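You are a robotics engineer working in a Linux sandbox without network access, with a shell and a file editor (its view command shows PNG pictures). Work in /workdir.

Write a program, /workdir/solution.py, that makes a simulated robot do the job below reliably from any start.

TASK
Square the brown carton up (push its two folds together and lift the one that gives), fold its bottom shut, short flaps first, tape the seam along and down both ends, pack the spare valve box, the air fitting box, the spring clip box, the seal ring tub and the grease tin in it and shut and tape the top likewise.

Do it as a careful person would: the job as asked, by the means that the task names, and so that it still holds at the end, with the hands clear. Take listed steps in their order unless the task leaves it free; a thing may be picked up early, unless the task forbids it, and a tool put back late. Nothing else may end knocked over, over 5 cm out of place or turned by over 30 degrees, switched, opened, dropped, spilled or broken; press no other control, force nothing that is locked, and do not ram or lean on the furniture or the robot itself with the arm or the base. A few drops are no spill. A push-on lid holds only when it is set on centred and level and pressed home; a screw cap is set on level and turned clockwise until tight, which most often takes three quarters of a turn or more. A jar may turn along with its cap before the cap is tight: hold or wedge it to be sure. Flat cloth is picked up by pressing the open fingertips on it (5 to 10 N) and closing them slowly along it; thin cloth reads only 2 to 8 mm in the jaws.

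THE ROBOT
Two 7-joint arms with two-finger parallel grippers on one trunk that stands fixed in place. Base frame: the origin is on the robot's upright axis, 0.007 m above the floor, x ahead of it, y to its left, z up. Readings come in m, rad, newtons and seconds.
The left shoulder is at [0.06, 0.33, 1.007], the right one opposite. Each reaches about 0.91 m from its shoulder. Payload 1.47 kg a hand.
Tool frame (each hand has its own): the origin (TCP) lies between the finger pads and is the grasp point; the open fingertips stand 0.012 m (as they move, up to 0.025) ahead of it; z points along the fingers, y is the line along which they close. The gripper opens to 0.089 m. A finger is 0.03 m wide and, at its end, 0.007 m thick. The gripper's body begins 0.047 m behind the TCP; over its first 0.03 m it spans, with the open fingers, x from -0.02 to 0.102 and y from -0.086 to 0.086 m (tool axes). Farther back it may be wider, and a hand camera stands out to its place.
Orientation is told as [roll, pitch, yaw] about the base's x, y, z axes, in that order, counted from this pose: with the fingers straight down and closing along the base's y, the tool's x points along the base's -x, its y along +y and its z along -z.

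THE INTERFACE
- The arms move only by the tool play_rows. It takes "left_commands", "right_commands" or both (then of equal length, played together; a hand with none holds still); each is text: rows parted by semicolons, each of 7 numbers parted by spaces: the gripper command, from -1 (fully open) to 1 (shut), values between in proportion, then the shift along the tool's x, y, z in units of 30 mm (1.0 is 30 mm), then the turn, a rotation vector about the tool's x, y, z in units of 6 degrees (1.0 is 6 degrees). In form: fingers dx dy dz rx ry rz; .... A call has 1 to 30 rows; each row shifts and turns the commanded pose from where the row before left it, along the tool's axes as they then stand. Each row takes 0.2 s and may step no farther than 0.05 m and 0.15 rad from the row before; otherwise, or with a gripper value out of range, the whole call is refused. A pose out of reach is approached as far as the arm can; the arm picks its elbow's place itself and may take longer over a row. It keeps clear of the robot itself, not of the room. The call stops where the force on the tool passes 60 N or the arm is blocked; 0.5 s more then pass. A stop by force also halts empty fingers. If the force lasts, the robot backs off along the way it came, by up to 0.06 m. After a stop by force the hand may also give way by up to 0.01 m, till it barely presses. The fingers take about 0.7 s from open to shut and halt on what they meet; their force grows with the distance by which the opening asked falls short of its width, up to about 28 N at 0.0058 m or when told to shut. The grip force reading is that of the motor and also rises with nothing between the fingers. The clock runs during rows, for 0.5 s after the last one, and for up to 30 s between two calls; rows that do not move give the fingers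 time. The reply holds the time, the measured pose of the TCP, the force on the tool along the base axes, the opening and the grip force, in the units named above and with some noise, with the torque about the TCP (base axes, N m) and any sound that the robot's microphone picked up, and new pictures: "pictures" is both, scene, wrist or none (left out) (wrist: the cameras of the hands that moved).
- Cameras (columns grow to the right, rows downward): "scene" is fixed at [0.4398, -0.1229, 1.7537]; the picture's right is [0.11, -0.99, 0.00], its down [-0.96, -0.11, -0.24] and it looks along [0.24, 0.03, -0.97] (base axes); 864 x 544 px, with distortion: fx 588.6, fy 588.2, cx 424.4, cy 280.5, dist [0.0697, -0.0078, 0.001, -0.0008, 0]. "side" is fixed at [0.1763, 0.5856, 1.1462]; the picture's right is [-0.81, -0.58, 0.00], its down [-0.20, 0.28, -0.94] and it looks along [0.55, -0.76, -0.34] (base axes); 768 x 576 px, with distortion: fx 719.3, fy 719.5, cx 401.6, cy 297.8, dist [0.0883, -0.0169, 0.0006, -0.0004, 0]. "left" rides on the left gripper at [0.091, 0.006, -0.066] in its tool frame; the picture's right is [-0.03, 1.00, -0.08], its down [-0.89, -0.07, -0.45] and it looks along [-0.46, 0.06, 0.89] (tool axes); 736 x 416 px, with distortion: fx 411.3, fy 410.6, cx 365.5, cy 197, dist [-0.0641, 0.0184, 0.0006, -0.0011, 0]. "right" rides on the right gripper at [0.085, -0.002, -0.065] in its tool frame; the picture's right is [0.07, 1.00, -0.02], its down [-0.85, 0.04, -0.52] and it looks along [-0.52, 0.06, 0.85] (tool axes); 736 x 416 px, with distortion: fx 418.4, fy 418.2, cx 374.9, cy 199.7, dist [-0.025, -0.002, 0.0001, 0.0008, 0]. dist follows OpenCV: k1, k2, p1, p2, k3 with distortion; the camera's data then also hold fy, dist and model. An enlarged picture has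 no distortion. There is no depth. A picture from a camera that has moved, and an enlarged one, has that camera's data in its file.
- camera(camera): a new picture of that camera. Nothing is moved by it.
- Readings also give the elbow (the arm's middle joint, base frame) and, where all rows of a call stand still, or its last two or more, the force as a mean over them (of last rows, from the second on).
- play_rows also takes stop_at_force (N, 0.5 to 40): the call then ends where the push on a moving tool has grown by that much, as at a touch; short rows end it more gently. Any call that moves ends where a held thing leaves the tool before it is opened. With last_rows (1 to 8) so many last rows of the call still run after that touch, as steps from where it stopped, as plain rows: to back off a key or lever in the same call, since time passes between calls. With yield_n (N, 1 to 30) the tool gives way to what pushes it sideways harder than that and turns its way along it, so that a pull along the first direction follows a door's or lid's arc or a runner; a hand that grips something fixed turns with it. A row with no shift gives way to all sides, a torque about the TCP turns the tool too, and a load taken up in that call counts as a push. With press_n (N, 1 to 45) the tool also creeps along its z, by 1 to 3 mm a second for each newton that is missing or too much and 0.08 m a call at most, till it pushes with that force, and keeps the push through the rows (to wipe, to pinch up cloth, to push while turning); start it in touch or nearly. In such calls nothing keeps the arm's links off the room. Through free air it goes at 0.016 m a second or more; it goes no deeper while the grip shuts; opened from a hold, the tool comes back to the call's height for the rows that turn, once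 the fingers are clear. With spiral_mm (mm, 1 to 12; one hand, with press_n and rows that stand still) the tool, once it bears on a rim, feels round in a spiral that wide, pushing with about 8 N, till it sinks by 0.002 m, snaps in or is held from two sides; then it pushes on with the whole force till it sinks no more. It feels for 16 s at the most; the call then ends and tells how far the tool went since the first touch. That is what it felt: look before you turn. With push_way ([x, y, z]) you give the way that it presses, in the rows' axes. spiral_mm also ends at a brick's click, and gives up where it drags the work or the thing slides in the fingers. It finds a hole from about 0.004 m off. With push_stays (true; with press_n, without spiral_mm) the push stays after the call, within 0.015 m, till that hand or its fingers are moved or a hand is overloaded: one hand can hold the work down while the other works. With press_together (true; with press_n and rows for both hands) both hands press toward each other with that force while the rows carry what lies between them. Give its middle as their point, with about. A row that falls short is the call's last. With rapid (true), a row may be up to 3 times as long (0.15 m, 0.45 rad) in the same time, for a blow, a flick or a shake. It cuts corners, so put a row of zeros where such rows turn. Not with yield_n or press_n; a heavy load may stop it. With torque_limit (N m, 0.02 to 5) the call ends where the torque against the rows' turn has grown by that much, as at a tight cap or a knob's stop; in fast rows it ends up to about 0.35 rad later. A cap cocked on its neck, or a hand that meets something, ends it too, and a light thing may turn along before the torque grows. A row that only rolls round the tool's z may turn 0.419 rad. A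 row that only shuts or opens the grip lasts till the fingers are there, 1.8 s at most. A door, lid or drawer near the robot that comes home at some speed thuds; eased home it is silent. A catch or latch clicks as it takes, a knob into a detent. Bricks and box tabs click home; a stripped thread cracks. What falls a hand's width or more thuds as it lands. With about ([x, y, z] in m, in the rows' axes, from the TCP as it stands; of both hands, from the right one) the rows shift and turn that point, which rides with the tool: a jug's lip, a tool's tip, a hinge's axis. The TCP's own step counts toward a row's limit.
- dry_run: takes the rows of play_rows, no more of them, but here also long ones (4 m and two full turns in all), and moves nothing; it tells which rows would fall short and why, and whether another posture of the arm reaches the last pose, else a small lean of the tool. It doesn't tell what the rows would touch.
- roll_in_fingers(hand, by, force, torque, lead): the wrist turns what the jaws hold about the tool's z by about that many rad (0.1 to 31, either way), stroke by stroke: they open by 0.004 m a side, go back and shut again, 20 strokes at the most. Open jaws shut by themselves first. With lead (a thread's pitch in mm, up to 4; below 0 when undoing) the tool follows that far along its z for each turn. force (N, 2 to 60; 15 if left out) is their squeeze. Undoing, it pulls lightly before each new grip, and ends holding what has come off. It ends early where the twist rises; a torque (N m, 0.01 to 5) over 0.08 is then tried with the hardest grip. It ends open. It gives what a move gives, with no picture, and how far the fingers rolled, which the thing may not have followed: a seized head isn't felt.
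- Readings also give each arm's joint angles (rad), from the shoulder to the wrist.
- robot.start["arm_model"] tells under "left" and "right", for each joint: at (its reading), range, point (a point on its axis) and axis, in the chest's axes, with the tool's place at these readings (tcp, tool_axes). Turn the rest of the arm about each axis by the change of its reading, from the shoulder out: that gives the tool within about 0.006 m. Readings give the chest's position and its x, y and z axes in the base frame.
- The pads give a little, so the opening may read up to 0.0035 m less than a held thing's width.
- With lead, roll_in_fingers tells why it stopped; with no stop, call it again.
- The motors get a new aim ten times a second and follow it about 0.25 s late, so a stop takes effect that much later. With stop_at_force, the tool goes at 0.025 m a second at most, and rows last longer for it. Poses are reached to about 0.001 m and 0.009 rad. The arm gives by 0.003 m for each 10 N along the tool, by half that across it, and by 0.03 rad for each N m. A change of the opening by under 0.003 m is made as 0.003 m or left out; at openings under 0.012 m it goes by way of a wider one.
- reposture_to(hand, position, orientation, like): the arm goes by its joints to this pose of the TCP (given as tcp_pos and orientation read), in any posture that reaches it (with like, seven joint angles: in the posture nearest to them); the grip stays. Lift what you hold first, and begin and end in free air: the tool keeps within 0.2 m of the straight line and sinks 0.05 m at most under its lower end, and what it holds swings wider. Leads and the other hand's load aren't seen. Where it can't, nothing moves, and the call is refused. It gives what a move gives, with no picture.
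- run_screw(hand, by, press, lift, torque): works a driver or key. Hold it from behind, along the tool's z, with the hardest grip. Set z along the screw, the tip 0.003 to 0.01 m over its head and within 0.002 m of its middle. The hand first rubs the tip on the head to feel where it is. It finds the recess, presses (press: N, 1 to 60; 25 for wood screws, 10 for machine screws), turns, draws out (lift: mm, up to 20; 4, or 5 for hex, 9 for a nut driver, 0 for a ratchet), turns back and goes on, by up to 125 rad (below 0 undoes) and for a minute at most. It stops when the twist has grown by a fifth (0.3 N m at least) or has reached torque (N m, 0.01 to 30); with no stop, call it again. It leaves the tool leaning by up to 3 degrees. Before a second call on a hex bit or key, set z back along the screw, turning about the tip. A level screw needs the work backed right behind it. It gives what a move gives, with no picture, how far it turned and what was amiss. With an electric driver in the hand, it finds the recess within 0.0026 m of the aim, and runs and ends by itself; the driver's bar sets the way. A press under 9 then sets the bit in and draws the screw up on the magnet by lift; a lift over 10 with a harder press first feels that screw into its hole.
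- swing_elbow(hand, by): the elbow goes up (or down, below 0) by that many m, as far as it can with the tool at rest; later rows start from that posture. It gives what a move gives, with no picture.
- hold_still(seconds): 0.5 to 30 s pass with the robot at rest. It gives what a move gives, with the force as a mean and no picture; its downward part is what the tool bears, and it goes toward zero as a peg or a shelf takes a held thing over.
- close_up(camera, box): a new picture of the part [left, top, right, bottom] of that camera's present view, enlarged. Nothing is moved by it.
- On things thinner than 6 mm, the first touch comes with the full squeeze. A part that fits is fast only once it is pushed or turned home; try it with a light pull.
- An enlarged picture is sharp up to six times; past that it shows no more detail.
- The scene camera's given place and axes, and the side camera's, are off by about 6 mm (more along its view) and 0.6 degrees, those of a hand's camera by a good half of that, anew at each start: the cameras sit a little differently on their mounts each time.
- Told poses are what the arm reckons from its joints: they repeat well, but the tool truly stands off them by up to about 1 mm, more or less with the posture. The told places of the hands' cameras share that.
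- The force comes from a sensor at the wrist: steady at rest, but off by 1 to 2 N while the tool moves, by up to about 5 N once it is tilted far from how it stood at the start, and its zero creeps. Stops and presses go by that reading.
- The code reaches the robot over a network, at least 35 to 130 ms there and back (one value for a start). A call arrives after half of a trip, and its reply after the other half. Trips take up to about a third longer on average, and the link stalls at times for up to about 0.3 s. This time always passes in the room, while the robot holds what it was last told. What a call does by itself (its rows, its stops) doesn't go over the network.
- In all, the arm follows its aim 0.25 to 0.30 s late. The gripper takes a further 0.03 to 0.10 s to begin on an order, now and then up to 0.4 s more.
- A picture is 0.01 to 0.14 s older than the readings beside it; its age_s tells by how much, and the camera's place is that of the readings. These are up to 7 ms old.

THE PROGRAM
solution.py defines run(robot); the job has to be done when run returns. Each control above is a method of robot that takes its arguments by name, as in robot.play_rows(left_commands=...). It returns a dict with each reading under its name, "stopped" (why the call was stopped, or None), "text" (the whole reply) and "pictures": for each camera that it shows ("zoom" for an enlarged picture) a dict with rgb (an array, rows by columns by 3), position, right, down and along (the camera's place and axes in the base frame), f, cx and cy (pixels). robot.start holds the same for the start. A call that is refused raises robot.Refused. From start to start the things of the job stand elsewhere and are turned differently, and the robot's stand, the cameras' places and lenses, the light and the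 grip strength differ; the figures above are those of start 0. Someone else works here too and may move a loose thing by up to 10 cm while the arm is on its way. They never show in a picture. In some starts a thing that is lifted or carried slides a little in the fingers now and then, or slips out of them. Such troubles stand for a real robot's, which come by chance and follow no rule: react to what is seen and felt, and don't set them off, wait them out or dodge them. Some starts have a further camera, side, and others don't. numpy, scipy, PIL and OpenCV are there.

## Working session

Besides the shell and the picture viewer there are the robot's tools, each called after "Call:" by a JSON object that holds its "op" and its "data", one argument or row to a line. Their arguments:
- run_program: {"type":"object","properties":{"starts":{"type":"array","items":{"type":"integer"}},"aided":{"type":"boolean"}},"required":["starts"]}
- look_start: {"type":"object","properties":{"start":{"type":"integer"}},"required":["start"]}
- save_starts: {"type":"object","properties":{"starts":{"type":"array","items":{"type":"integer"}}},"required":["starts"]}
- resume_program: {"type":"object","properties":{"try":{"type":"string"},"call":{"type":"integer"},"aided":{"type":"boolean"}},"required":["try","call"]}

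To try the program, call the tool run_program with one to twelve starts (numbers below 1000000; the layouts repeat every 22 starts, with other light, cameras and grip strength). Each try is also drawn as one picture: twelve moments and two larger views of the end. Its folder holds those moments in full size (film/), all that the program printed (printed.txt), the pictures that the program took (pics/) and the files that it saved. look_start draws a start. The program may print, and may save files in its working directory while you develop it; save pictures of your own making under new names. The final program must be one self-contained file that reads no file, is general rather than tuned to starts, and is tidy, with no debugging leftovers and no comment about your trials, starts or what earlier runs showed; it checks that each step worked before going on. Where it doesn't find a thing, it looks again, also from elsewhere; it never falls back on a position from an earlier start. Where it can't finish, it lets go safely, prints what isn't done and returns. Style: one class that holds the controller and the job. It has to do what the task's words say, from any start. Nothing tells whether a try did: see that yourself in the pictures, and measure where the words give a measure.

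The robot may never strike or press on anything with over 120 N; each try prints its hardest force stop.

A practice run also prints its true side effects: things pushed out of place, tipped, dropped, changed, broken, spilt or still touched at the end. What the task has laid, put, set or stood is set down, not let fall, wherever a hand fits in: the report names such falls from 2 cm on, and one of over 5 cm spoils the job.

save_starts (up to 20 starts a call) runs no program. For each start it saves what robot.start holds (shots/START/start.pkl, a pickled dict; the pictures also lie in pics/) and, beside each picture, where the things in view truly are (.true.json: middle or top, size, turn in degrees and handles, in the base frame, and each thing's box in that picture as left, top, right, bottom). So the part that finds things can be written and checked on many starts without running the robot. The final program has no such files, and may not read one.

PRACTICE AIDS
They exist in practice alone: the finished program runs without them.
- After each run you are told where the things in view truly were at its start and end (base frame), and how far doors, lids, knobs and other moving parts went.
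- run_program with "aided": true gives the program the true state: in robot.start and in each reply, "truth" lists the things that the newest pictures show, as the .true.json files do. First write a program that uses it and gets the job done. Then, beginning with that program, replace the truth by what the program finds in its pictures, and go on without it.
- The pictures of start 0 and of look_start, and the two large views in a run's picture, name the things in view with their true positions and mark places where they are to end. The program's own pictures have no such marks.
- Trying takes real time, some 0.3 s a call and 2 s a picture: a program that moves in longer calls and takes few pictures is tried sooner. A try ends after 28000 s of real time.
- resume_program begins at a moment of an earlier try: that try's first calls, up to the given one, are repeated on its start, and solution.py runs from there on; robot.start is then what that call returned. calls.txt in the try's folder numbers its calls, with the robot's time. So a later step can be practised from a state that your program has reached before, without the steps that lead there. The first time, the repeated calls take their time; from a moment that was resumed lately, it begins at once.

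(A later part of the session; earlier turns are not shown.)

```bash
cd /workdir && wc -l src/* && cat src/a_head.py
```

```text
  340 src/a_head.py
  226 src/b_ctl.py
  298 src/c_see.py
  920 src/d_job.py
    4 src/e_run.py
 1788 total
"""Squares up a carton, shuts and tapes its bottom, packs five items, and shuts and tapes its top.

Lengths are in metres and angles in degrees. A pose is a pair: position and rotation matrix. A heading is a
level direction, counted from the base's x axis.
"""
import itertools

import cv2
import numpy as np
from scipy.optimize import least_squares
from scipy.spatial import KDTree
from scipy.spatial.transform import Rotation

X, Y, Z = np.eye(3)
DOWN = np.diag([-1.0, 1.0, -1.0])
RING = np.array([(np.cos(angle), np.sin(angle), 0) for angle in np.arange(48) * np.pi / 24])
HANDS = ("left", "right")

# The robot.
OPEN = 0.0888
STIFFNESS = 1150.0  # N/m at the tool
TIP = np.array([0, 0, 0.024])  # the end of the shut fingers, in the tool frame
LENS = np.array([0.088, 0, -0.066])
PITCHES = (10, 25, 40)  # at which the left hand can take an item from the table
POSTURE_PIN = [0.19, 0.87, 1.08, 1.91, -1.95, 1.31, 0.54]
POSTURE_TAPE = [-0.73, 0.6, 0.9, 1.3, 0.46, 1.1, 1.87]
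POSTURE_ROLL = [-1.3, 0.6, 0.5, 2.5, 2.3, 1.3, 2.6]
POSTURE_TIP = {"left": [0.45, 0.46, -0.33, 2.03, 2.11, 1.19, -2.25],
               "right": [0.16, 0.8, -0.72, 1.69, 1.83, 1.86, -2.08]}

# The carton: half its inside length and width, its board and flaps, and the height of its walls' middle
# over the table in each of the three ways in which it rests.
HALF_LENGTH, HALF_WIDTH, BOARD, FLAP = 0.12, 0.085, 0.0036, 0.086
HALF_HEIGHT = 0.0505  # from the walls' middle to the hinge of a long flap
SHORT_DROP = 0.004  # how much lower the short flaps are hinged
ON_SIDE, ON_FLAPS, ON_BOTTOM = 0.0886, 0.1365, 0.0525
ACROSS, ASKEW = 90, 150  # headings of its length: for work from both ends, and for folding, packing and taping

# The tape gun's frame: the origin is the roller's middle, x points from the handle toward the roller, and z is
# up while the gun lies on its side.
GUN_HALF_WIDTH = 0.029
GUN_GRIP, GUN_PITCH = np.array([-0.190, 0.033, 0.002]), 38
GUN_MIDDLE, GUN_END = np.array([-0.1415, 0.0505, 0]), np.array([-0.272, 0.033, 0])
GUN_HUB, HUB_RADIUS, ROLL_RADIUS = np.array([-0.105, 0.0595, 0.029]), 0.0352, 0.053
GUN_HANDLE, HANDLE_SIZE = np.array([-0.229, 0.033, 0]), (0.132, 0.02, 0.028)
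GUN_PARTS = (-0.105, 0.06, 0.11, 0.11), (-0.15, 0.033, 0.3, 0.022), (-0.08, 0.012, 0.19, 0.05)  # x, y, length, width
ROLLER = 0.0115
GUN_GIVE = 0.0014  # m/N by which the wrist gives to a push on the roller square to the handle

# Colours: a range of hues and the least saturation, in a picture that is balanced to show the table white.
BROWN, RED = ((15, 45), 0.22), ((-45, 15), 0.18)
YELLOW, GREEN, BLUE = ((37, 85), 0.15), ((100, 195), 0.11), ((200, 250), 0.25)
GUN_REDS = [((-45, hue), 0.18) for hue in (11, 16, 21)]  # where its red ends and its tape's brown begins is in doubt

# The items in the order of packing. size: usual length, width and height. slot: where it is set down, along and
# across the carton. turn, pitch: how the hand stands there. lead: how far ahead of its middle it is gripped.
# sweep: how far along and at what pitch the fingers then push it over to the wall, where they do not fit when open.
ITEMS = {
    "spare valve box": dict(size=(0.095, 0.046, 0.038), round=False, colour=BLUE,
                            slot=(0.059, -0.002), turn=0, pitch=4, lead=0.018, sweep=(0.059, -2)),
    "spring clip box": dict(size=(0.080, 0.044, 0.030), round=False, colour=GREEN,
                            slot=(-0.047, -0.002), turn=0, pitch=18, lead=-0.018, sweep=(-0.049, 22)),
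    "seal ring tub": dict(size=(0.050, 0.050, 0.040), round=True, colour=None,
                          slot=(0.011, 0.007), turn=47, pitch=19, lead=0, sweep=None),
    "air fitting box": dict(size=(0.075, 0.050, 0.034), round=False, colour=YELLOW,
                            slot=(-0.064, 0.032), turn=34, pitch=30, lead=-0.012, sweep=None),
    "grease tin": dict(size=(0.052, 0.052, 0.032), round=True, colour=RED,
                       slot=(0.074, 0.015), turn=-33, pitch=-14, lead=0, sweep=None),
}


def unit(vector):
    return np.asarray(vector, float) / np.linalg.norm(vector)


def sin(angle):
    return np.sin(np.radians(angle))


def cos(angle):
    return np.cos(np.radians(angle))


def wrap(angle):
    return (angle + 180) % 360 - 180


def level(heading):
    return np.array([cos(heading), sin(heading), 0])


def heading_of(vector):
    return np.degrees(np.arctan2(vector[1], vector[0]))


def turn(axis, angle):
    return Rotation.from_rotvec(unit(axis) * np.radians(angle)).as_matrix()


def tool(heading, pitch=0, roll=0):
    """Fingers down and the camera toward heading; pitch swings the fingers that way, roll to the left of it."""
    return turn(Z, heading) @ turn(X, roll) @ turn(Y, -pitch) @ np.diag([1.0, -1.0, -1.0])


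def placed(point, rotation, spot=TIP):
    """The pose that brings a spot of the tool to a point."""
    return point - rotation @ spot, rotation


def shifted(pose, by):
    return pose[0] + by, pose[1]


def resting(hand):
    """The pose in which an arm is up and out of the way, and its camera overlooks its side of the table."""
    return np.array([0.52, 0.24 if hand == "left" else -0.47, 1.27]), tool(0, 37)


def grip_on_gun(x=0, y=0, z=0, sag=0):
    """The hand's pose in the gun's frame, after the gun has slid, and has sagged about the fingertips."""
    return placed(GUN_GRIP + [x, y, z] + tool(0, GUN_PITCH) @ TIP, tool(0, GUN_PITCH + sag))


def viewing(point, heading, slant, distance):
    """The pose in which a hand's camera looks at a point from a distance; slant counts from straight down."""
    return placed(point + distance * (cos(slant) * Z - sin(slant) * level(heading)), tool(heading, slant + 31), LENS)


def touching(point, normal, rotation):
    """The pose in which the shut fingers just touch a surface at a point."""
    way = -rotation.T @ normal
    corner = np.append(np.clip(4 * way[:2], -1, 1) * [0.010, 0.002], TIP[2] - 0.005)
    return placed(point, rotation, corner + 0.005 * way)


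def distance_to(thing, points):
    """How far points are from an upright box or cylinder."""
    local = (np.atleast_2d(points) - thing["foot"]) @ turn(Z, thing["heading"])
    half = np.array(thing["size"][:2]) / 2
    if thing["round"]:
        aside = np.linalg.norm(local[:, :2], axis=1) - half[0]
    else:
        beyond = np.abs(local[:, :2]) - half
        aside = np.linalg.norm(np.maximum(beyond, 0), axis=1) + np.minimum(beyond.max(axis=1), 0)
    return np.maximum(aside, local[:, 2] - thing["size"][2])


def block(foot, heading, size, is_round=False):
    """An upright box or cylinder: the middle of its foot, the heading of its length, and its length, width and height."""
    return dict(foot=np.array(foot), heading=heading, size=np.array(size), round=is_round)


def outline_of(thing):
    """Points round the foot of an upright box or cylinder."""
    points = RING if thing["round"] else RING / np.abs(RING).max(axis=1, keepdims=True)
    return thing["foot"] + (points * thing["size"] / 2) @ turn(Z, thing["heading"]).T


def hand_points(pose, opening):
    """The outermost points of a hand: fingers, knuckles, body, camera and wrist."""
    spots = []
    for side in (1, -1):
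        for x in (-0.0155, 0, 0.0155):
            spots += [(x, side * (opening / 2 + 0.0065), 0.022), (x, side * (opening / 2 + 0.0125), 0.008),
                      (x, side * opening / 2, 0.022)]
        spots += [(0, side * (0.054 + 0.38 * opening), -0.055), (-0.056, side * 0.017, -0.082),
                  (0.11, side * 0.021, -0.07), (0, side * 0.05, -0.16), (side * 0.05, 0, -0.16)]
    return pose[0] + np.array(spots) @ pose[1].T


def project(picture, points):
    """The pixels at which a picture shows points."""
    axes = np.array([picture["right"], picture["down"], picture["along"]])
    local = (points - np.asarray(picture["position"])) @ axes.T
    x, y = local[..., 0] / local[..., 2], local[..., 1] / local[..., 2]
    k1, k2, p1, p2, k3 = picture.get("dist", np.zeros(5))
    r2 = x * x + y * y
    gain = 1 + r2 * (k1 + r2 * (k2 + r2 * k3))
    u = x * gain + 2 * p1 * x * y + p2 * (r2 + 2 * x * x)
    v = y * gain + p1 * (r2 + 2 * y * y) + 2 * p2 * x * y
    return np.stack([picture["f"] * u + picture["cx"], picture.get("fy", picture["f"]) * v + picture["cy"]], -1)


def rays(picture, pixels):
    """The directions in which a picture's pixels look."""
    lens = np.array([[picture["f"], 0, picture["cx"]], [0, picture.get("fy", picture["f"]), picture["cy"]], [0, 0, 1]])
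    pixels = np.asarray(pixels, float).reshape(-1, 1, 2)
    flat = cv2.undistortPoints(pixels, lens, np.asarray(picture.get("dist", np.zeros(5)), float)).reshape(-1, 2)
    return flat @ np.array([picture["right"], picture["down"]]) + picture["along"]


def on_level(picture, pixels, height):
    """The points at a height that a picture shows at pixels."""
    ways = rays(picture, pixels)
    return picture["position"] + ways * (height - picture["position"][2]) / ways[:, 2:]


def remounted(picture, error):
    """A picture with its camera shifted and turned (in rad) along its own axes."""
    axes = np.array([picture["right"], picture["down"], picture["along"]])
    right, down, along = Rotation.from_rotvec(error[3:]).as_matrix() @ axes
    return dict(picture, position=picture["position"] + error[:3] @ axes, right=right, down=down, along=along)


def mount_error(pictures):
    """The shift and turn of a camera with which its rays to the features that its pictures share come to meet."""
    sift, pairs = cv2.SIFT_create(contrastThreshold=0.015), {}
    features = [sift.detectAndCompute(cv2.cvtColor(picture["rgb"], cv2.COLOR_RGB2GRAY), None) for picture in pictures]
    for a, b in itertools.combinations(range(len(pictures)), 2):
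        pixels = [(features[a][0][best.queryIdx].pt, features[b][0][best.trainIdx].pt)
                  for best, second in cv2.BFMatcher().knnMatch(features[a][1], features[b][1], 2)
                  if best.distance < 0.75 * second.distance]
        if pixels:
            pairs[a, b] = np.array(pixels) - 0.25  # SIFT tells its places a quarter of a pixel too far on
    spread = np.repeat([0.0035, 0.006], 3)

    def misses(error, slack):
        views, terms = [remounted(picture, error) for picture in pictures], [0.3 * error / spread]
        for (a, b), pixels in pairs.items():
            base = unit(views[a]["position"] - views[b]["position"])
            ways = np.array([rays(views[a], pixels[:, 0]), rays(views[b], pixels[:, 1])])
            normals = np.cross(ways, base)
            gaps = views[a]["f"] * np.sum(normals[0] * ways[1], axis=1) / np.linalg.norm(normals, axis=(0, 2))
            terms.append(gaps / np.hypot(slack, gaps))
        return np.concatenate(terms)

    error = np.zeros(6)
    for slack in (6, 2, 0.7):
        error = least_squares(misses, error, args=(slack,), x_scale=spread).x
    return error


def table_colour(picture, height):
    """The table's colour in a picture: that of the palest spots on it that are not overexposed."""
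    grid = itertools.product(np.arange(0.55, 0.85, 0.01), np.arange(-0.65, 0.3, 0.01), [height])
    pixels = project(picture, np.array(list(grid)))
    columns, rows = pixels[in_view(picture, pixels)].astype(int).T
    colours = picture["rgb"][rows, columns]
    pale = 0.85 * np.percentile(colours.min(axis=1), 85)
    colours = sorted(colours[colours.max(axis=1) < 250], key=min)
    return np.median(colours[-max(40, sum(min(colour) >= pale for colour in colours)):], axis=0)


def balanced(picture, white):
    """A picture with a copy added in which a colour counts as white; what is overexposed stays white."""
    colours = picture["rgb"] / white
    overexposed = picture["rgb"][..., [np.argmax(white)]] > 250
    colours = np.where(overexposed, np.minimum(colours, 255 / max(white)), colours)
    return dict(picture, balanced=cv2.GaussianBlur(colours.astype(np.float32), (0, 0), 0.8))


def sample(picture, pixels):
    """The colours at a grid of pixels, with the table's colour as white."""
    return cv2.remap(picture["balanced"], pixels.astype(np.float32), None, cv2.INTER_LINEAR,
                     borderMode=cv2.BORDER_REPLICATE)


def in_view(picture, pixels, margin=3):
    return np.all((pixels > margin) & (pixels < np.array(picture["rgb"].shape[1::-1]) - 1 - margin), axis=-1)


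def coloured(colours, hues, saturation):
    """Which of a grid of colours lie in a range of hues and are saturated enough."""
    hue, strength, value = cv2.split(cv2.cvtColor(colours, cv2.COLOR_RGB2HSV))
    return ((hue - hues[0]) % 360 < hues[1] - hues[0]) & (strength > saturation) & (strength * value > 0.05)


def patches(picture, hues, saturation):
    """The outlines of the patches of a colour, the largest first."""
    mask = cv2.morphologyEx(coloured(picture["balanced"], hues, saturation).astype(np.uint8), cv2.MORPH_CLOSE, None)
    cv2.drawContours(mask, cv2.findContours(mask, cv2.RETR_EXTERNAL, cv2.CHAIN_APPROX_NONE)[0], -1, 1, cv2.FILLED)
    mask = cv2.morphologyEx(mask, cv2.MORPH_OPEN, cv2.getStructuringElement(cv2.MORPH_ELLIPSE, (9, 9)))
    outlines = cv2.findContours(mask, cv2.RETR_EXTERNAL, cv2.CHAIN_APPROX_NONE)[0]
    return [sharpened(picture, outline[:, 0].astype(float), np.ptp)
            for outline in sorted(outlines, key=cv2.contourArea, reverse=True) if in_view(picture, outline).sum() > 45]


def sharpened(picture, outline, measure):
    """An outline, moved to where a measure of colour drops most steeply, and without the picture's border."""
    normals = (np.roll(outline, 3, axis=0) - np.roll(outline, -3, axis=0))[:, ::-1] * [1, -1]
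    normals /= np.linalg.norm(normals, axis=1, keepdims=True) + 1e-9
    lines = outline[:, None] + np.arange(-3, 2.1, 0.2)[:, None] * normals[:, None]
    inner, outer = (measure(sample(picture, lines + by * normals[:, None]), axis=2) for by in (-1, 1))
    return lines[np.arange(len(outline)), np.argmax(inner - outer, axis=1)][in_view(picture, outline)]


def corners_of(thing):
    """Points that span an upright box or cylinder."""
    foot = outline_of(thing) if thing["round"] else outline_of(thing)[6::12]
    return np.vstack([foot, foot + thing["size"][2] * Z])


def spread_of(picture, outline, height):
    """The middle, the length and width, and the heading of the rectangle round an outline at a height."""
    middle, sides, heading = cv2.minAreaRect(on_level(picture, outline, height)[:, :2].astype(np.float32))
    return middle, sorted(sides, reverse=True), heading + 90 * (sides[0] < sides[1])


def silhouette(picture, corners):
    """The polygon as which a picture, once rid of its distortion, shows a convex body."""
    pixels = project({**picture, "dist": np.zeros(5)}, corners)
    return pixels[cv2.convexHull(pixels.astype(np.float32), returnPoints=False)[:, 0]]


def fit_shape(sights, shape, guesses, spread):
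    """Fits a convex body to outlines, each given with its picture.

    shape turns numbers into the body's corners; they are sought about each of the guesses, give or take spread.
    Returns the best numbers, and the share of the body's silhouette that the first outline bears out.
    """
    sights = [(picture, project({**picture, "dist": np.zeros(5)}, picture["position"] + rays(picture, outline)))
              for picture, outline in sights if len(outline)]

    def misses(numbers, guess, slack):
        terms = [0.5 * (numbers - guess) / spread]
        for picture, outline in sights:
            polygon = silhouette(picture, shape(*numbers))
            normals = (np.roll(polygon, -1, axis=0) - polygon)[:, ::-1] * [1, -1]
            normals /= np.linalg.norm(normals, axis=1, keepdims=True)
            gaps = np.max(outline @ normals.T - np.sum(polygon * normals, axis=1), axis=1)
            terms.append(gaps / np.hypot(slack, gaps))
        return np.concatenate(terms)

    def fit(guess):
        numbers = np.array(guess, float)
        for slack in (25, 6, 1.5):
            numbers = least_squares(misses, numbers, args=(guess, slack), x_scale=spread, max_nfev=25).x
        return numbers

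    def share(numbers, picture, outline):
        polygon = silhouette(picture, shape(*numbers))
        rim = np.vstack([np.linspace(a, b, int(np.linalg.norm(b - a)) + 1)
                         for a, b in zip(polygon, np.roll(polygon, 1, axis=0))])
        gaps = KDTree(outline).query(rim)[0]
        return np.mean(np.exp(-(gaps / (2.5 + len(rim) / 500)) ** 2))

    if not sights:
        return guesses[0], 0
    best = max(map(fit, guesses), key=lambda numbers: sum(share(numbers, *sight) for sight in sights))
    return best, share(best, *sights[0])
```

```bash
cd /workdir && cat src/c_see.py
```

```text
    # --------------------------------------------------------------------------------- finding things in pictures

    def find_edges(self, pictures):
        """Finds the table's front and left edge: straight lines at its height, across which all pictures show a step."""
        def steps(heading, distances, stretch):
            points = distances[:, None, None] * level(heading) + stretch[:, None] * level(heading + 90) + self.table * Z
            total, count = 0, 1
            for picture in pictures:
                pixels = [project(picture, points + by * level(heading)) for by in (0.004, -0.004)]
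                inner, outer = (np.log(sample(picture, side) + 0.02) for side in pixels)
                plain = (in_view(picture, pixels[1]) & (np.ptp([inner, outer], axis=3).max(axis=0) < 0.3))[..., None]
                total, count = total + plain * np.clip(inner - outer, -0.3, 0.3), count + plain
            return np.percentile(np.linalg.norm(cv2.blur(total / count, (7, 3)), axis=2), 35, axis=1)

        twists, distances = np.arange(-12, 12.1, 1), np.arange(0.42, 0.6, 0.002)
        scores = np.array([steps(twist, distances, np.arange(-0.06, 0.3, 0.004) - 0.5 * sin(twist)) for twist in twists])
        row, column = np.unravel_index(scores.argmax(), scores.shape)
        twist, front = twists[row], distances[column]
        self.dbg0 = scores
        distances = level(twist - 90) @ [0.6, 0.22, 0] - np.arange(0, 0.4, 0.002)
        scores = steps(twist - 90, distances, front + np.arange(0.02, 0.36, 0.004))
        self.dbg = scores
        self.edges = [(level(twist), front), (level(twist - 90), distances[np.argmax(scores > 0.4 * scores.max())] - 0.004)]

    def find_item(self, picture, name):
        """An item as a picture shows it on the table, or None."""
        kind, found = ITEMS[name], []
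        length, width, height = kind["size"]
        for outline in patches(picture, *kind["colour"]) if kind["colour"] else self.white_lids(picture, height):
            (x, y), sides, heading = spread_of(picture, outline, self.table + height / 2)
            if not (0.7 * length < sides[0] < 2.2 * length and self.inside_table(np.array([x, y, 0])) > -0.01):
                continue
            for size in [kind["size"]] + [(length, height, width)] * (not kind["round"]):
                def item(x, y, heading, scale):
                    scales = scale, scale, 1 if kind["round"] else scale
                    return block((x, y, self.table), heading, np.multiply(size, scales), kind["round"])

                def shape(*numbers):
                    corners = corners_of(item(*numbers))
                    return corners if kind["colour"] else corners[len(corners) // 2:]

                guesses = [(x, y, heading + twist, 1) for twist in ([0] if kind["round"] else (0, 45, 90, 135))]
                numbers, share = fit_shape([(picture, outline)], shape, guesses, (0.03, 0.03, 60, 0.04))
                if share > (0.7 if kind["colour"] else 0.5) and abs(numbers[3] - 1) < 0.18:
                    found.append(dict(item(*numbers), share=share - 0.2 * (size[1] < size[2])))
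        return max(found, key=lambda item: item["share"], default=None)

    def white_lids(self, picture, height):
        """The outline of the disc at a height that looks most like a white lid with lettering, if there is one."""
        grid = np.moveaxis(np.mgrid[0.44:1:0.002, -0.5:0.55:0.002, 0:1][..., 0], 0, -1) + (self.table + height) * Z
        pixels = project(picture, grid)
        colours = sample(picture, pixels)
        brightness = np.log(colours.min(axis=2) + 0.02)
        white = in_view(picture, pixels) & ~coloured(colours, (0, 360), 0.3) & ~coloured(colours, (-25, 70), 0.16)
        allowed = (cv2.blur(white * 1.0, (17, 17)) > 0.9) & (cv2.blur(brightness, (17, 17)) > -0.5)

        def around(radius):
            shifts = [np.column_stack([np.eye(2), way[1::-1] * radius / 0.002]) for way in RING[::2]]
            return np.array([cv2.warpAffine(brightness, shift, brightness.shape[::-1]) for shift in shifts])

        radii, rim = np.arange(0.023, 0.028, 0.001), around(0.021)
        steps = np.array([np.clip(around(r - 0.002) - around(r + 0.002), -0.1, 0.1).mean(axis=0) for r in radii])
        lettering = np.clip(np.median(rim, axis=0) - cv2.blur(brightness, (13, 13)), -0.15, 0.15)
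        scores = (steps + 0.25 * lettering - 0.2 * rim.std(axis=0)) * (allowed & (self.inside_table(grid) > 0))
        size, row, column = np.unravel_index(scores.argmax(), scores.shape)
        self.dbg = scores.max()
        if scores.max() < 0.082:
            return []
        return [sharpened(picture, project(picture, grid[row, column] + radii[size] * RING), np.min)]

    def fit_carton(self, pictures, shape, guesses, spread):
        """Fits a shape of the carton to what is brown in the pictures; it is sought about the largest patch too."""
        sights = [(picture, patches(picture, *BROWN)) for picture in pictures]
        if not sights[0][1]:
            return None
        numbers, share = fit_shape([(picture, np.vstack(outlines)[::2]) for picture, outlines in sights if outlines],
                                   shape, guesses(sights[0][1][0].mean(axis=0)), spread)
        self.dbg = share, shape(*numbers)
        if share < 0.5:
            return None
        self.foot, self.heading = np.array([*numbers[:2], self.table]), numbers[2]
        return numbers[3]

    def find_sleeve(self, *pictures):
        """Finds the carton while it lies on a long wall; returns the angle by which it is open, or None."""
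        def shape(x, y, heading, angle):
            angle = min(angle, 130)
            rise = 2 * HALF_WIDTH * np.array([-cos(angle), 0, sin(angle)]) + BOARD * Z
            foot = np.array([(along * (HALF_LENGTH + BOARD * sin(angle) - 0.001), across * ON_FLAPS, BOARD)
                             for along in (1, -1) for across in (1, -1)])
            return [x, y, self.table] + np.vstack([foot, foot + rise]) @ turn(Z, heading).T

        def guesses(pixel):
            return [(*(on_level(pictures[0], pixel, self.table + 2 * HALF_WIDTH * sin(angle))[0]
                       + HALF_WIDTH * cos(angle) * level(heading))[:2], heading, angle)
                    for heading in (65, 90, 115) for angle in (2, 35, 85)]

        return self.fit_carton(pictures, shape, guesses, (0.05, 0.05, 30, 30))

    def find_carton(self, picture, shut):
        """Finds the carton while it stands; returns by how much it is out of square, or None."""
        height = self.middle + (HALF_HEIGHT + BOARD / 2 if shut else ON_FLAPS - 0.002)

        def shape(x, y, heading, shear, splay):
            foot = np.array([along * (HALF_LENGTH + BOARD) * X + across * (HALF_WIDTH + BOARD) * level(90 + shear)
                             for along in (1, -1) for across in (1, -1)])
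            return [x, y, self.table] + np.vstack([foot, foot * (1 + splay) + height * Z]) @ turn(Z, heading).T

        def guesses(pixel):
            x, y, _ = on_level(picture, pixel, self.table + height)[0]
            return [(*self.foot[:2], self.heading, 0, 0)] + [(x, y, self.heading + twist, 0, 0) for twist in (-40, 0, 40)]

        return self.fit_carton([picture], shape, guesses, (0.05, 0.05, 30, 0.5 if shut else 10, 0.02))

    def find_gun_parts(self, picture, height):
        """The fits of the tape gun's red hub, and those of its red handle, to what a picture shows; the best first."""
        middle, hubs, handles = self.table + height, [], []

        def hub(x, y):
            return [x, y, middle + GUN_HUB[2]] + HUB_RADIUS * RING

        def handle(x, y, heading):
            return corners_of(block([x, y, middle - HANDLE_SIZE[2] / 2], heading, HANDLE_SIZE))

        for outline in (outline for red in GUN_REDS for outline in patches(picture, *red)):
            place, (length, width), heading = spread_of(picture, outline, middle + 0.02)
            if place[1] < -0.9:  # beside the table
                continue
            if 0.04 < length < 0.16 and width < 0.6 * length:
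                handles.append(fit_shape([(picture, outline)], handle, [(*place, heading)], (0.05, 0.05, 30)))
            if 0.05 < length < 0.09:
                guesses = [place + by * level(heading + 90)[:2] for by in (0, 0.02, -0.02)]
                hubs.append(fit_shape([(picture, outline)], hub, guesses, (0.05, 0.05)))
        self.dbg = hubs, handles
        return [sorted(fits, key=lambda fit: -fit[1]) for fits in (hubs, handles)]

    def find_gun(self, picture):
        """The pose of the tape gun if it lies on the table, on either side, or None."""
        middle = self.table + GUN_HALF_WIDTH
        for (centre, share), ((x, y, heading), _) in itertools.product(*self.find_gun_parts(picture, GUN_HALF_WIDTH)):
            # While the gun lies hub down, its side plate hides most of the hub.
            for twist, (flip, least_share) in itertools.product((0, 180), ((0, 0.4), (180, 0.22))):
                axes = turn(Z, heading + twist) @ turn(X, flip)
                origin = np.append(centre - (axes @ GUN_HUB)[:2], middle)
                misfit = np.abs(([x, y, middle] - origin) @ axes - GUN_HANDLE)
                if share > least_share and misfit[0] < 0.07 and misfit[1] < 0.015:
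                    return origin, axes
        return None

    def find_standing_gun(self, picture):
        """Roughly the pose of the tape gun if it stands on edge, by its handle and the tape ahead of that, or None."""
        for ((x, y, heading), _), twist in itertools.product(self.find_gun_parts(picture, 0.045)[1], (0, 180)):
            axes = turn(Z, heading + twist) @ turn(X, 90)
            origin = [x, y, self.table + 0.045] - axes @ (GUN_HANDLE + 0.015 * X)
            roll = origin + (GUN_HUB * [1, 1, 0] + 0.02 * RING) @ axes.T
            brown = coloured(sample(picture, project(picture, roll[None])), *BROWN)
            if brown.mean() > 0.6 and distance_to(self.standing_carton(), roll).min() > 0:
                return origin, axes
        return None

    def find_gun_in_hand(self, picture):
        """How far the gun seems to have slid and sagged in the fingers, by its hub, or None."""
        position, rotation = self.pose("right")

        def hub(*slip):
            place, axes = grip_on_gun(*slip)
            return position + (GUN_HUB + HUB_RADIUS * RING - place) @ axes @ rotation.T

        fits = [fit_shape([(picture, outline)], hub, [(0, 0, 0, 4)], (0.005, 0.002, 0.0003, 5))
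                for red in GUN_REDS for outline in patches(picture, *red)[:2]]
        fits = [fit for fit in fits if np.all(np.abs(fit[0]) < (0.014, 0.005, 0.008, 16))]
        slip, share = max(fits, key=lambda fit: fit[1], default=(None, 0))
        return slip if share > 0.2 else None

    def shows_tape(self, picture, places):
        """Whether a picture shows a band unlike the card to both sides at all these places, each along and down."""
        top, fine = self.middle + HALF_HEIGHT + BOARD / 2, np.arange(-0.004, 0.005, 0.001)
        contrasts = []
        for along, down in places:
            points = np.array([[self.at(along, across + by, top - down) for by in fine] for across in (-0.036, -0.012, 0.012, 0.036)])
            bands = np.log(sample(picture, project(picture, points)).mean(axis=1) + 0.02)
            contrasts.append(np.linalg.norm([-0.5, 0.5, 0.5, -0.5] @ bands))
        self.dbg = contrasts
        return min(contrasts) > 0.065

    # --------------------------------------------------------------------------------------------------- looking

    def picture(self, camera, open_hand=True):
        """A picture with its camera's place and colours corrected."""
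        if camera in HANDS and open_hand and self.opening[camera] < OPEN:
            self.fingers(camera, OPEN)
        picture = self.call("camera", camera=camera)["pictures"][camera]
        if camera not in self.whites:
            self.whites[camera] = table_colour(picture, self.table)
        return remounted(balanced(picture, self.whites[camera]), self.mounts.get(camera, np.zeros(6)))

    def pictures_from(self, hand, *poses):
        """Pictures from one pose after another, for as long as they are asked for; the scene camera's comes last."""
        for pose in poses:
            self.travel(hand, pose)
            yield self.picture(hand)
        self.rest(hand)
        yield self.picture("scene")

    def calibrate(self, hand):
        """Finds how far a hand's camera is off its given place, by views from several sides, which it returns."""
        point = np.array([0.64, 0.12 if hand == "left" else -0.42, self.table])
        views = ((45, 25, 0.5), (60, 0, 0.42), (0, -20, 0.36), (0, 0, 0.3), (0, 28, 0.34), (-60, 0, 0.42), (-45, 25, 0.5))
        poses = [viewing(point, *view) for view in views] + [resting(hand)]
        pictures = list(itertools.islice(self.pictures_from(hand, *poses), len(poses)))
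        self.mounts[hand] = mount_error(pictures)
        return [remounted(picture, self.mounts[hand]) for picture in pictures]

    def look_for_items(self):
        """Finds the items that are not yet packed."""
        missing = [name for name in ITEMS if name not in self.packed]
        views = ((0.78, 0.1, 0, 18), (0.58, 0.12, 0, 0), (0.7, 0.02, -50, 10), (0.68, 0.25, 50, 0))
        poses = [viewing(np.array([x, y, self.table]), heading, slant, 0.5) for x, y, heading, slant in views]
        for picture in self.pictures_from("left", resting("left"), *poses):
            found = {name: item for name in missing if (item := self.find_item(picture, name))}
            self.items.update(found)
            missing = [name for name in missing if name not in found]
            if not missing:
                return
        raise RuntimeError("not found: " + ", ".join(missing))

    def look_closely(self, hand, name, pose):
        """Measures an item from just short of a pose, and stays there; returns False if it has been moved."""
        near, before = shifted(pose, 0.03 * Z - 0.075 * pose[1][:, 2]), self.items[name]["foot"]
        self.travel(hand, near)
        item = self.find_item(self.picture(hand), name)
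        if item and np.linalg.norm(item["foot"] - before) < 0.015:
            self.items[name] = item
            return True
        self.rest(hand)
        self.look_for_items()
        if np.linalg.norm(self.items[name]["foot"] - before) > 0.005:
            return False
        self.travel(hand, near)
        return True

    def overlook_carton(self):
        """Pictures of the work spot from above, the first from straight above."""
        yield from self.pictures_from("right", (self.spot + [-0.05, -0.04, 0.52], tool(0, 33)),
                                      viewing(self.spot + 0.1 * Z, 50, 20, 0.5), resting("right"))
        raise RuntimeError("the carton was not found as it should be")

    def look_at_sleeve(self):
        """Finds the lying carton and returns how far it is open, which shows best from the left."""
        self.rest("left")
        for picture in self.overlook_carton():
            angle = self.find_sleeve(picture, self.picture("left"))
            if angle is not None:
                return angle

    def look_at_carton(self, shut):
        self.rest("left")
        for picture in self.overlook_carton():
            if self.find_carton(picture, shut) is not None:
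                return picture

    def look_at_seam(self):
        """Finds the shut carton past the left hand, which holds it."""
        top = self.at(-0.02, 0, self.middle + HALF_HEIGHT)
        pictures = self.pictures_from("right", viewing(top, 55, 28, 0.4), viewing(top, 35, 32, 0.44))
        if all(self.find_carton(picture, shut=True) is None for picture in pictures):
            raise RuntimeError("the carton was not found shut")

    def look_for_gun(self):
        views, pictures = ((0.8, -0.58, 0, 20), (0.68, -0.65, -40, 5), (0.75, -0.3, 35, 22)), []
        poses = [viewing(np.array([x, y, self.table]), heading, slant, 0.5) for x, y, heading, slant in views]
        for picture in self.pictures_from("right", resting("right"), *poses):
            pictures.append(picture)
            self.gun = self.find_gun(picture)
            if self.gun:
                return
        self.gun = next(filter(None, map(self.find_standing_gun, pictures)), None)
        if not self.gun:
            raise RuntimeError("the tape gun was not found")

    def look_closely_at_gun(self):
        """Measures the gun from above its handle; returns whether it is still where it was."""
        self.travel("right", shifted(self.holding_gun(self.gun), 0.1 * Z))
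        before, self.gun = self.gun, self.find_gun(self.picture("right"))
        return self.gun and np.linalg.norm(self.gun[0] - before[0]) < 0.025

    def tape_is_laid(self):
        """Whether tape is seen all along the seam and down both ends."""
        if not self.shows_tape(self.look_at_carton(shut=True), [(along, 0) for along in np.linspace(-0.11, 0.11, 12)]):
            return False
        for hand, end, across, heading in (("left", 1, 0.11, -65), ("right", -1, -0.15, 62)):
            self.travel(hand, placed(self.at(0.265 * end + 0.015, across, self.middle + 0.25), tool(heading, 68), LENS))
            picture = self.picture(hand)
            self.rest(hand)
            if not self.shows_tape(picture, [(end * (HALF_LENGTH + BOARD), down) for down in (0.016, 0.032, 0.052)]):
                return False
        return True
```

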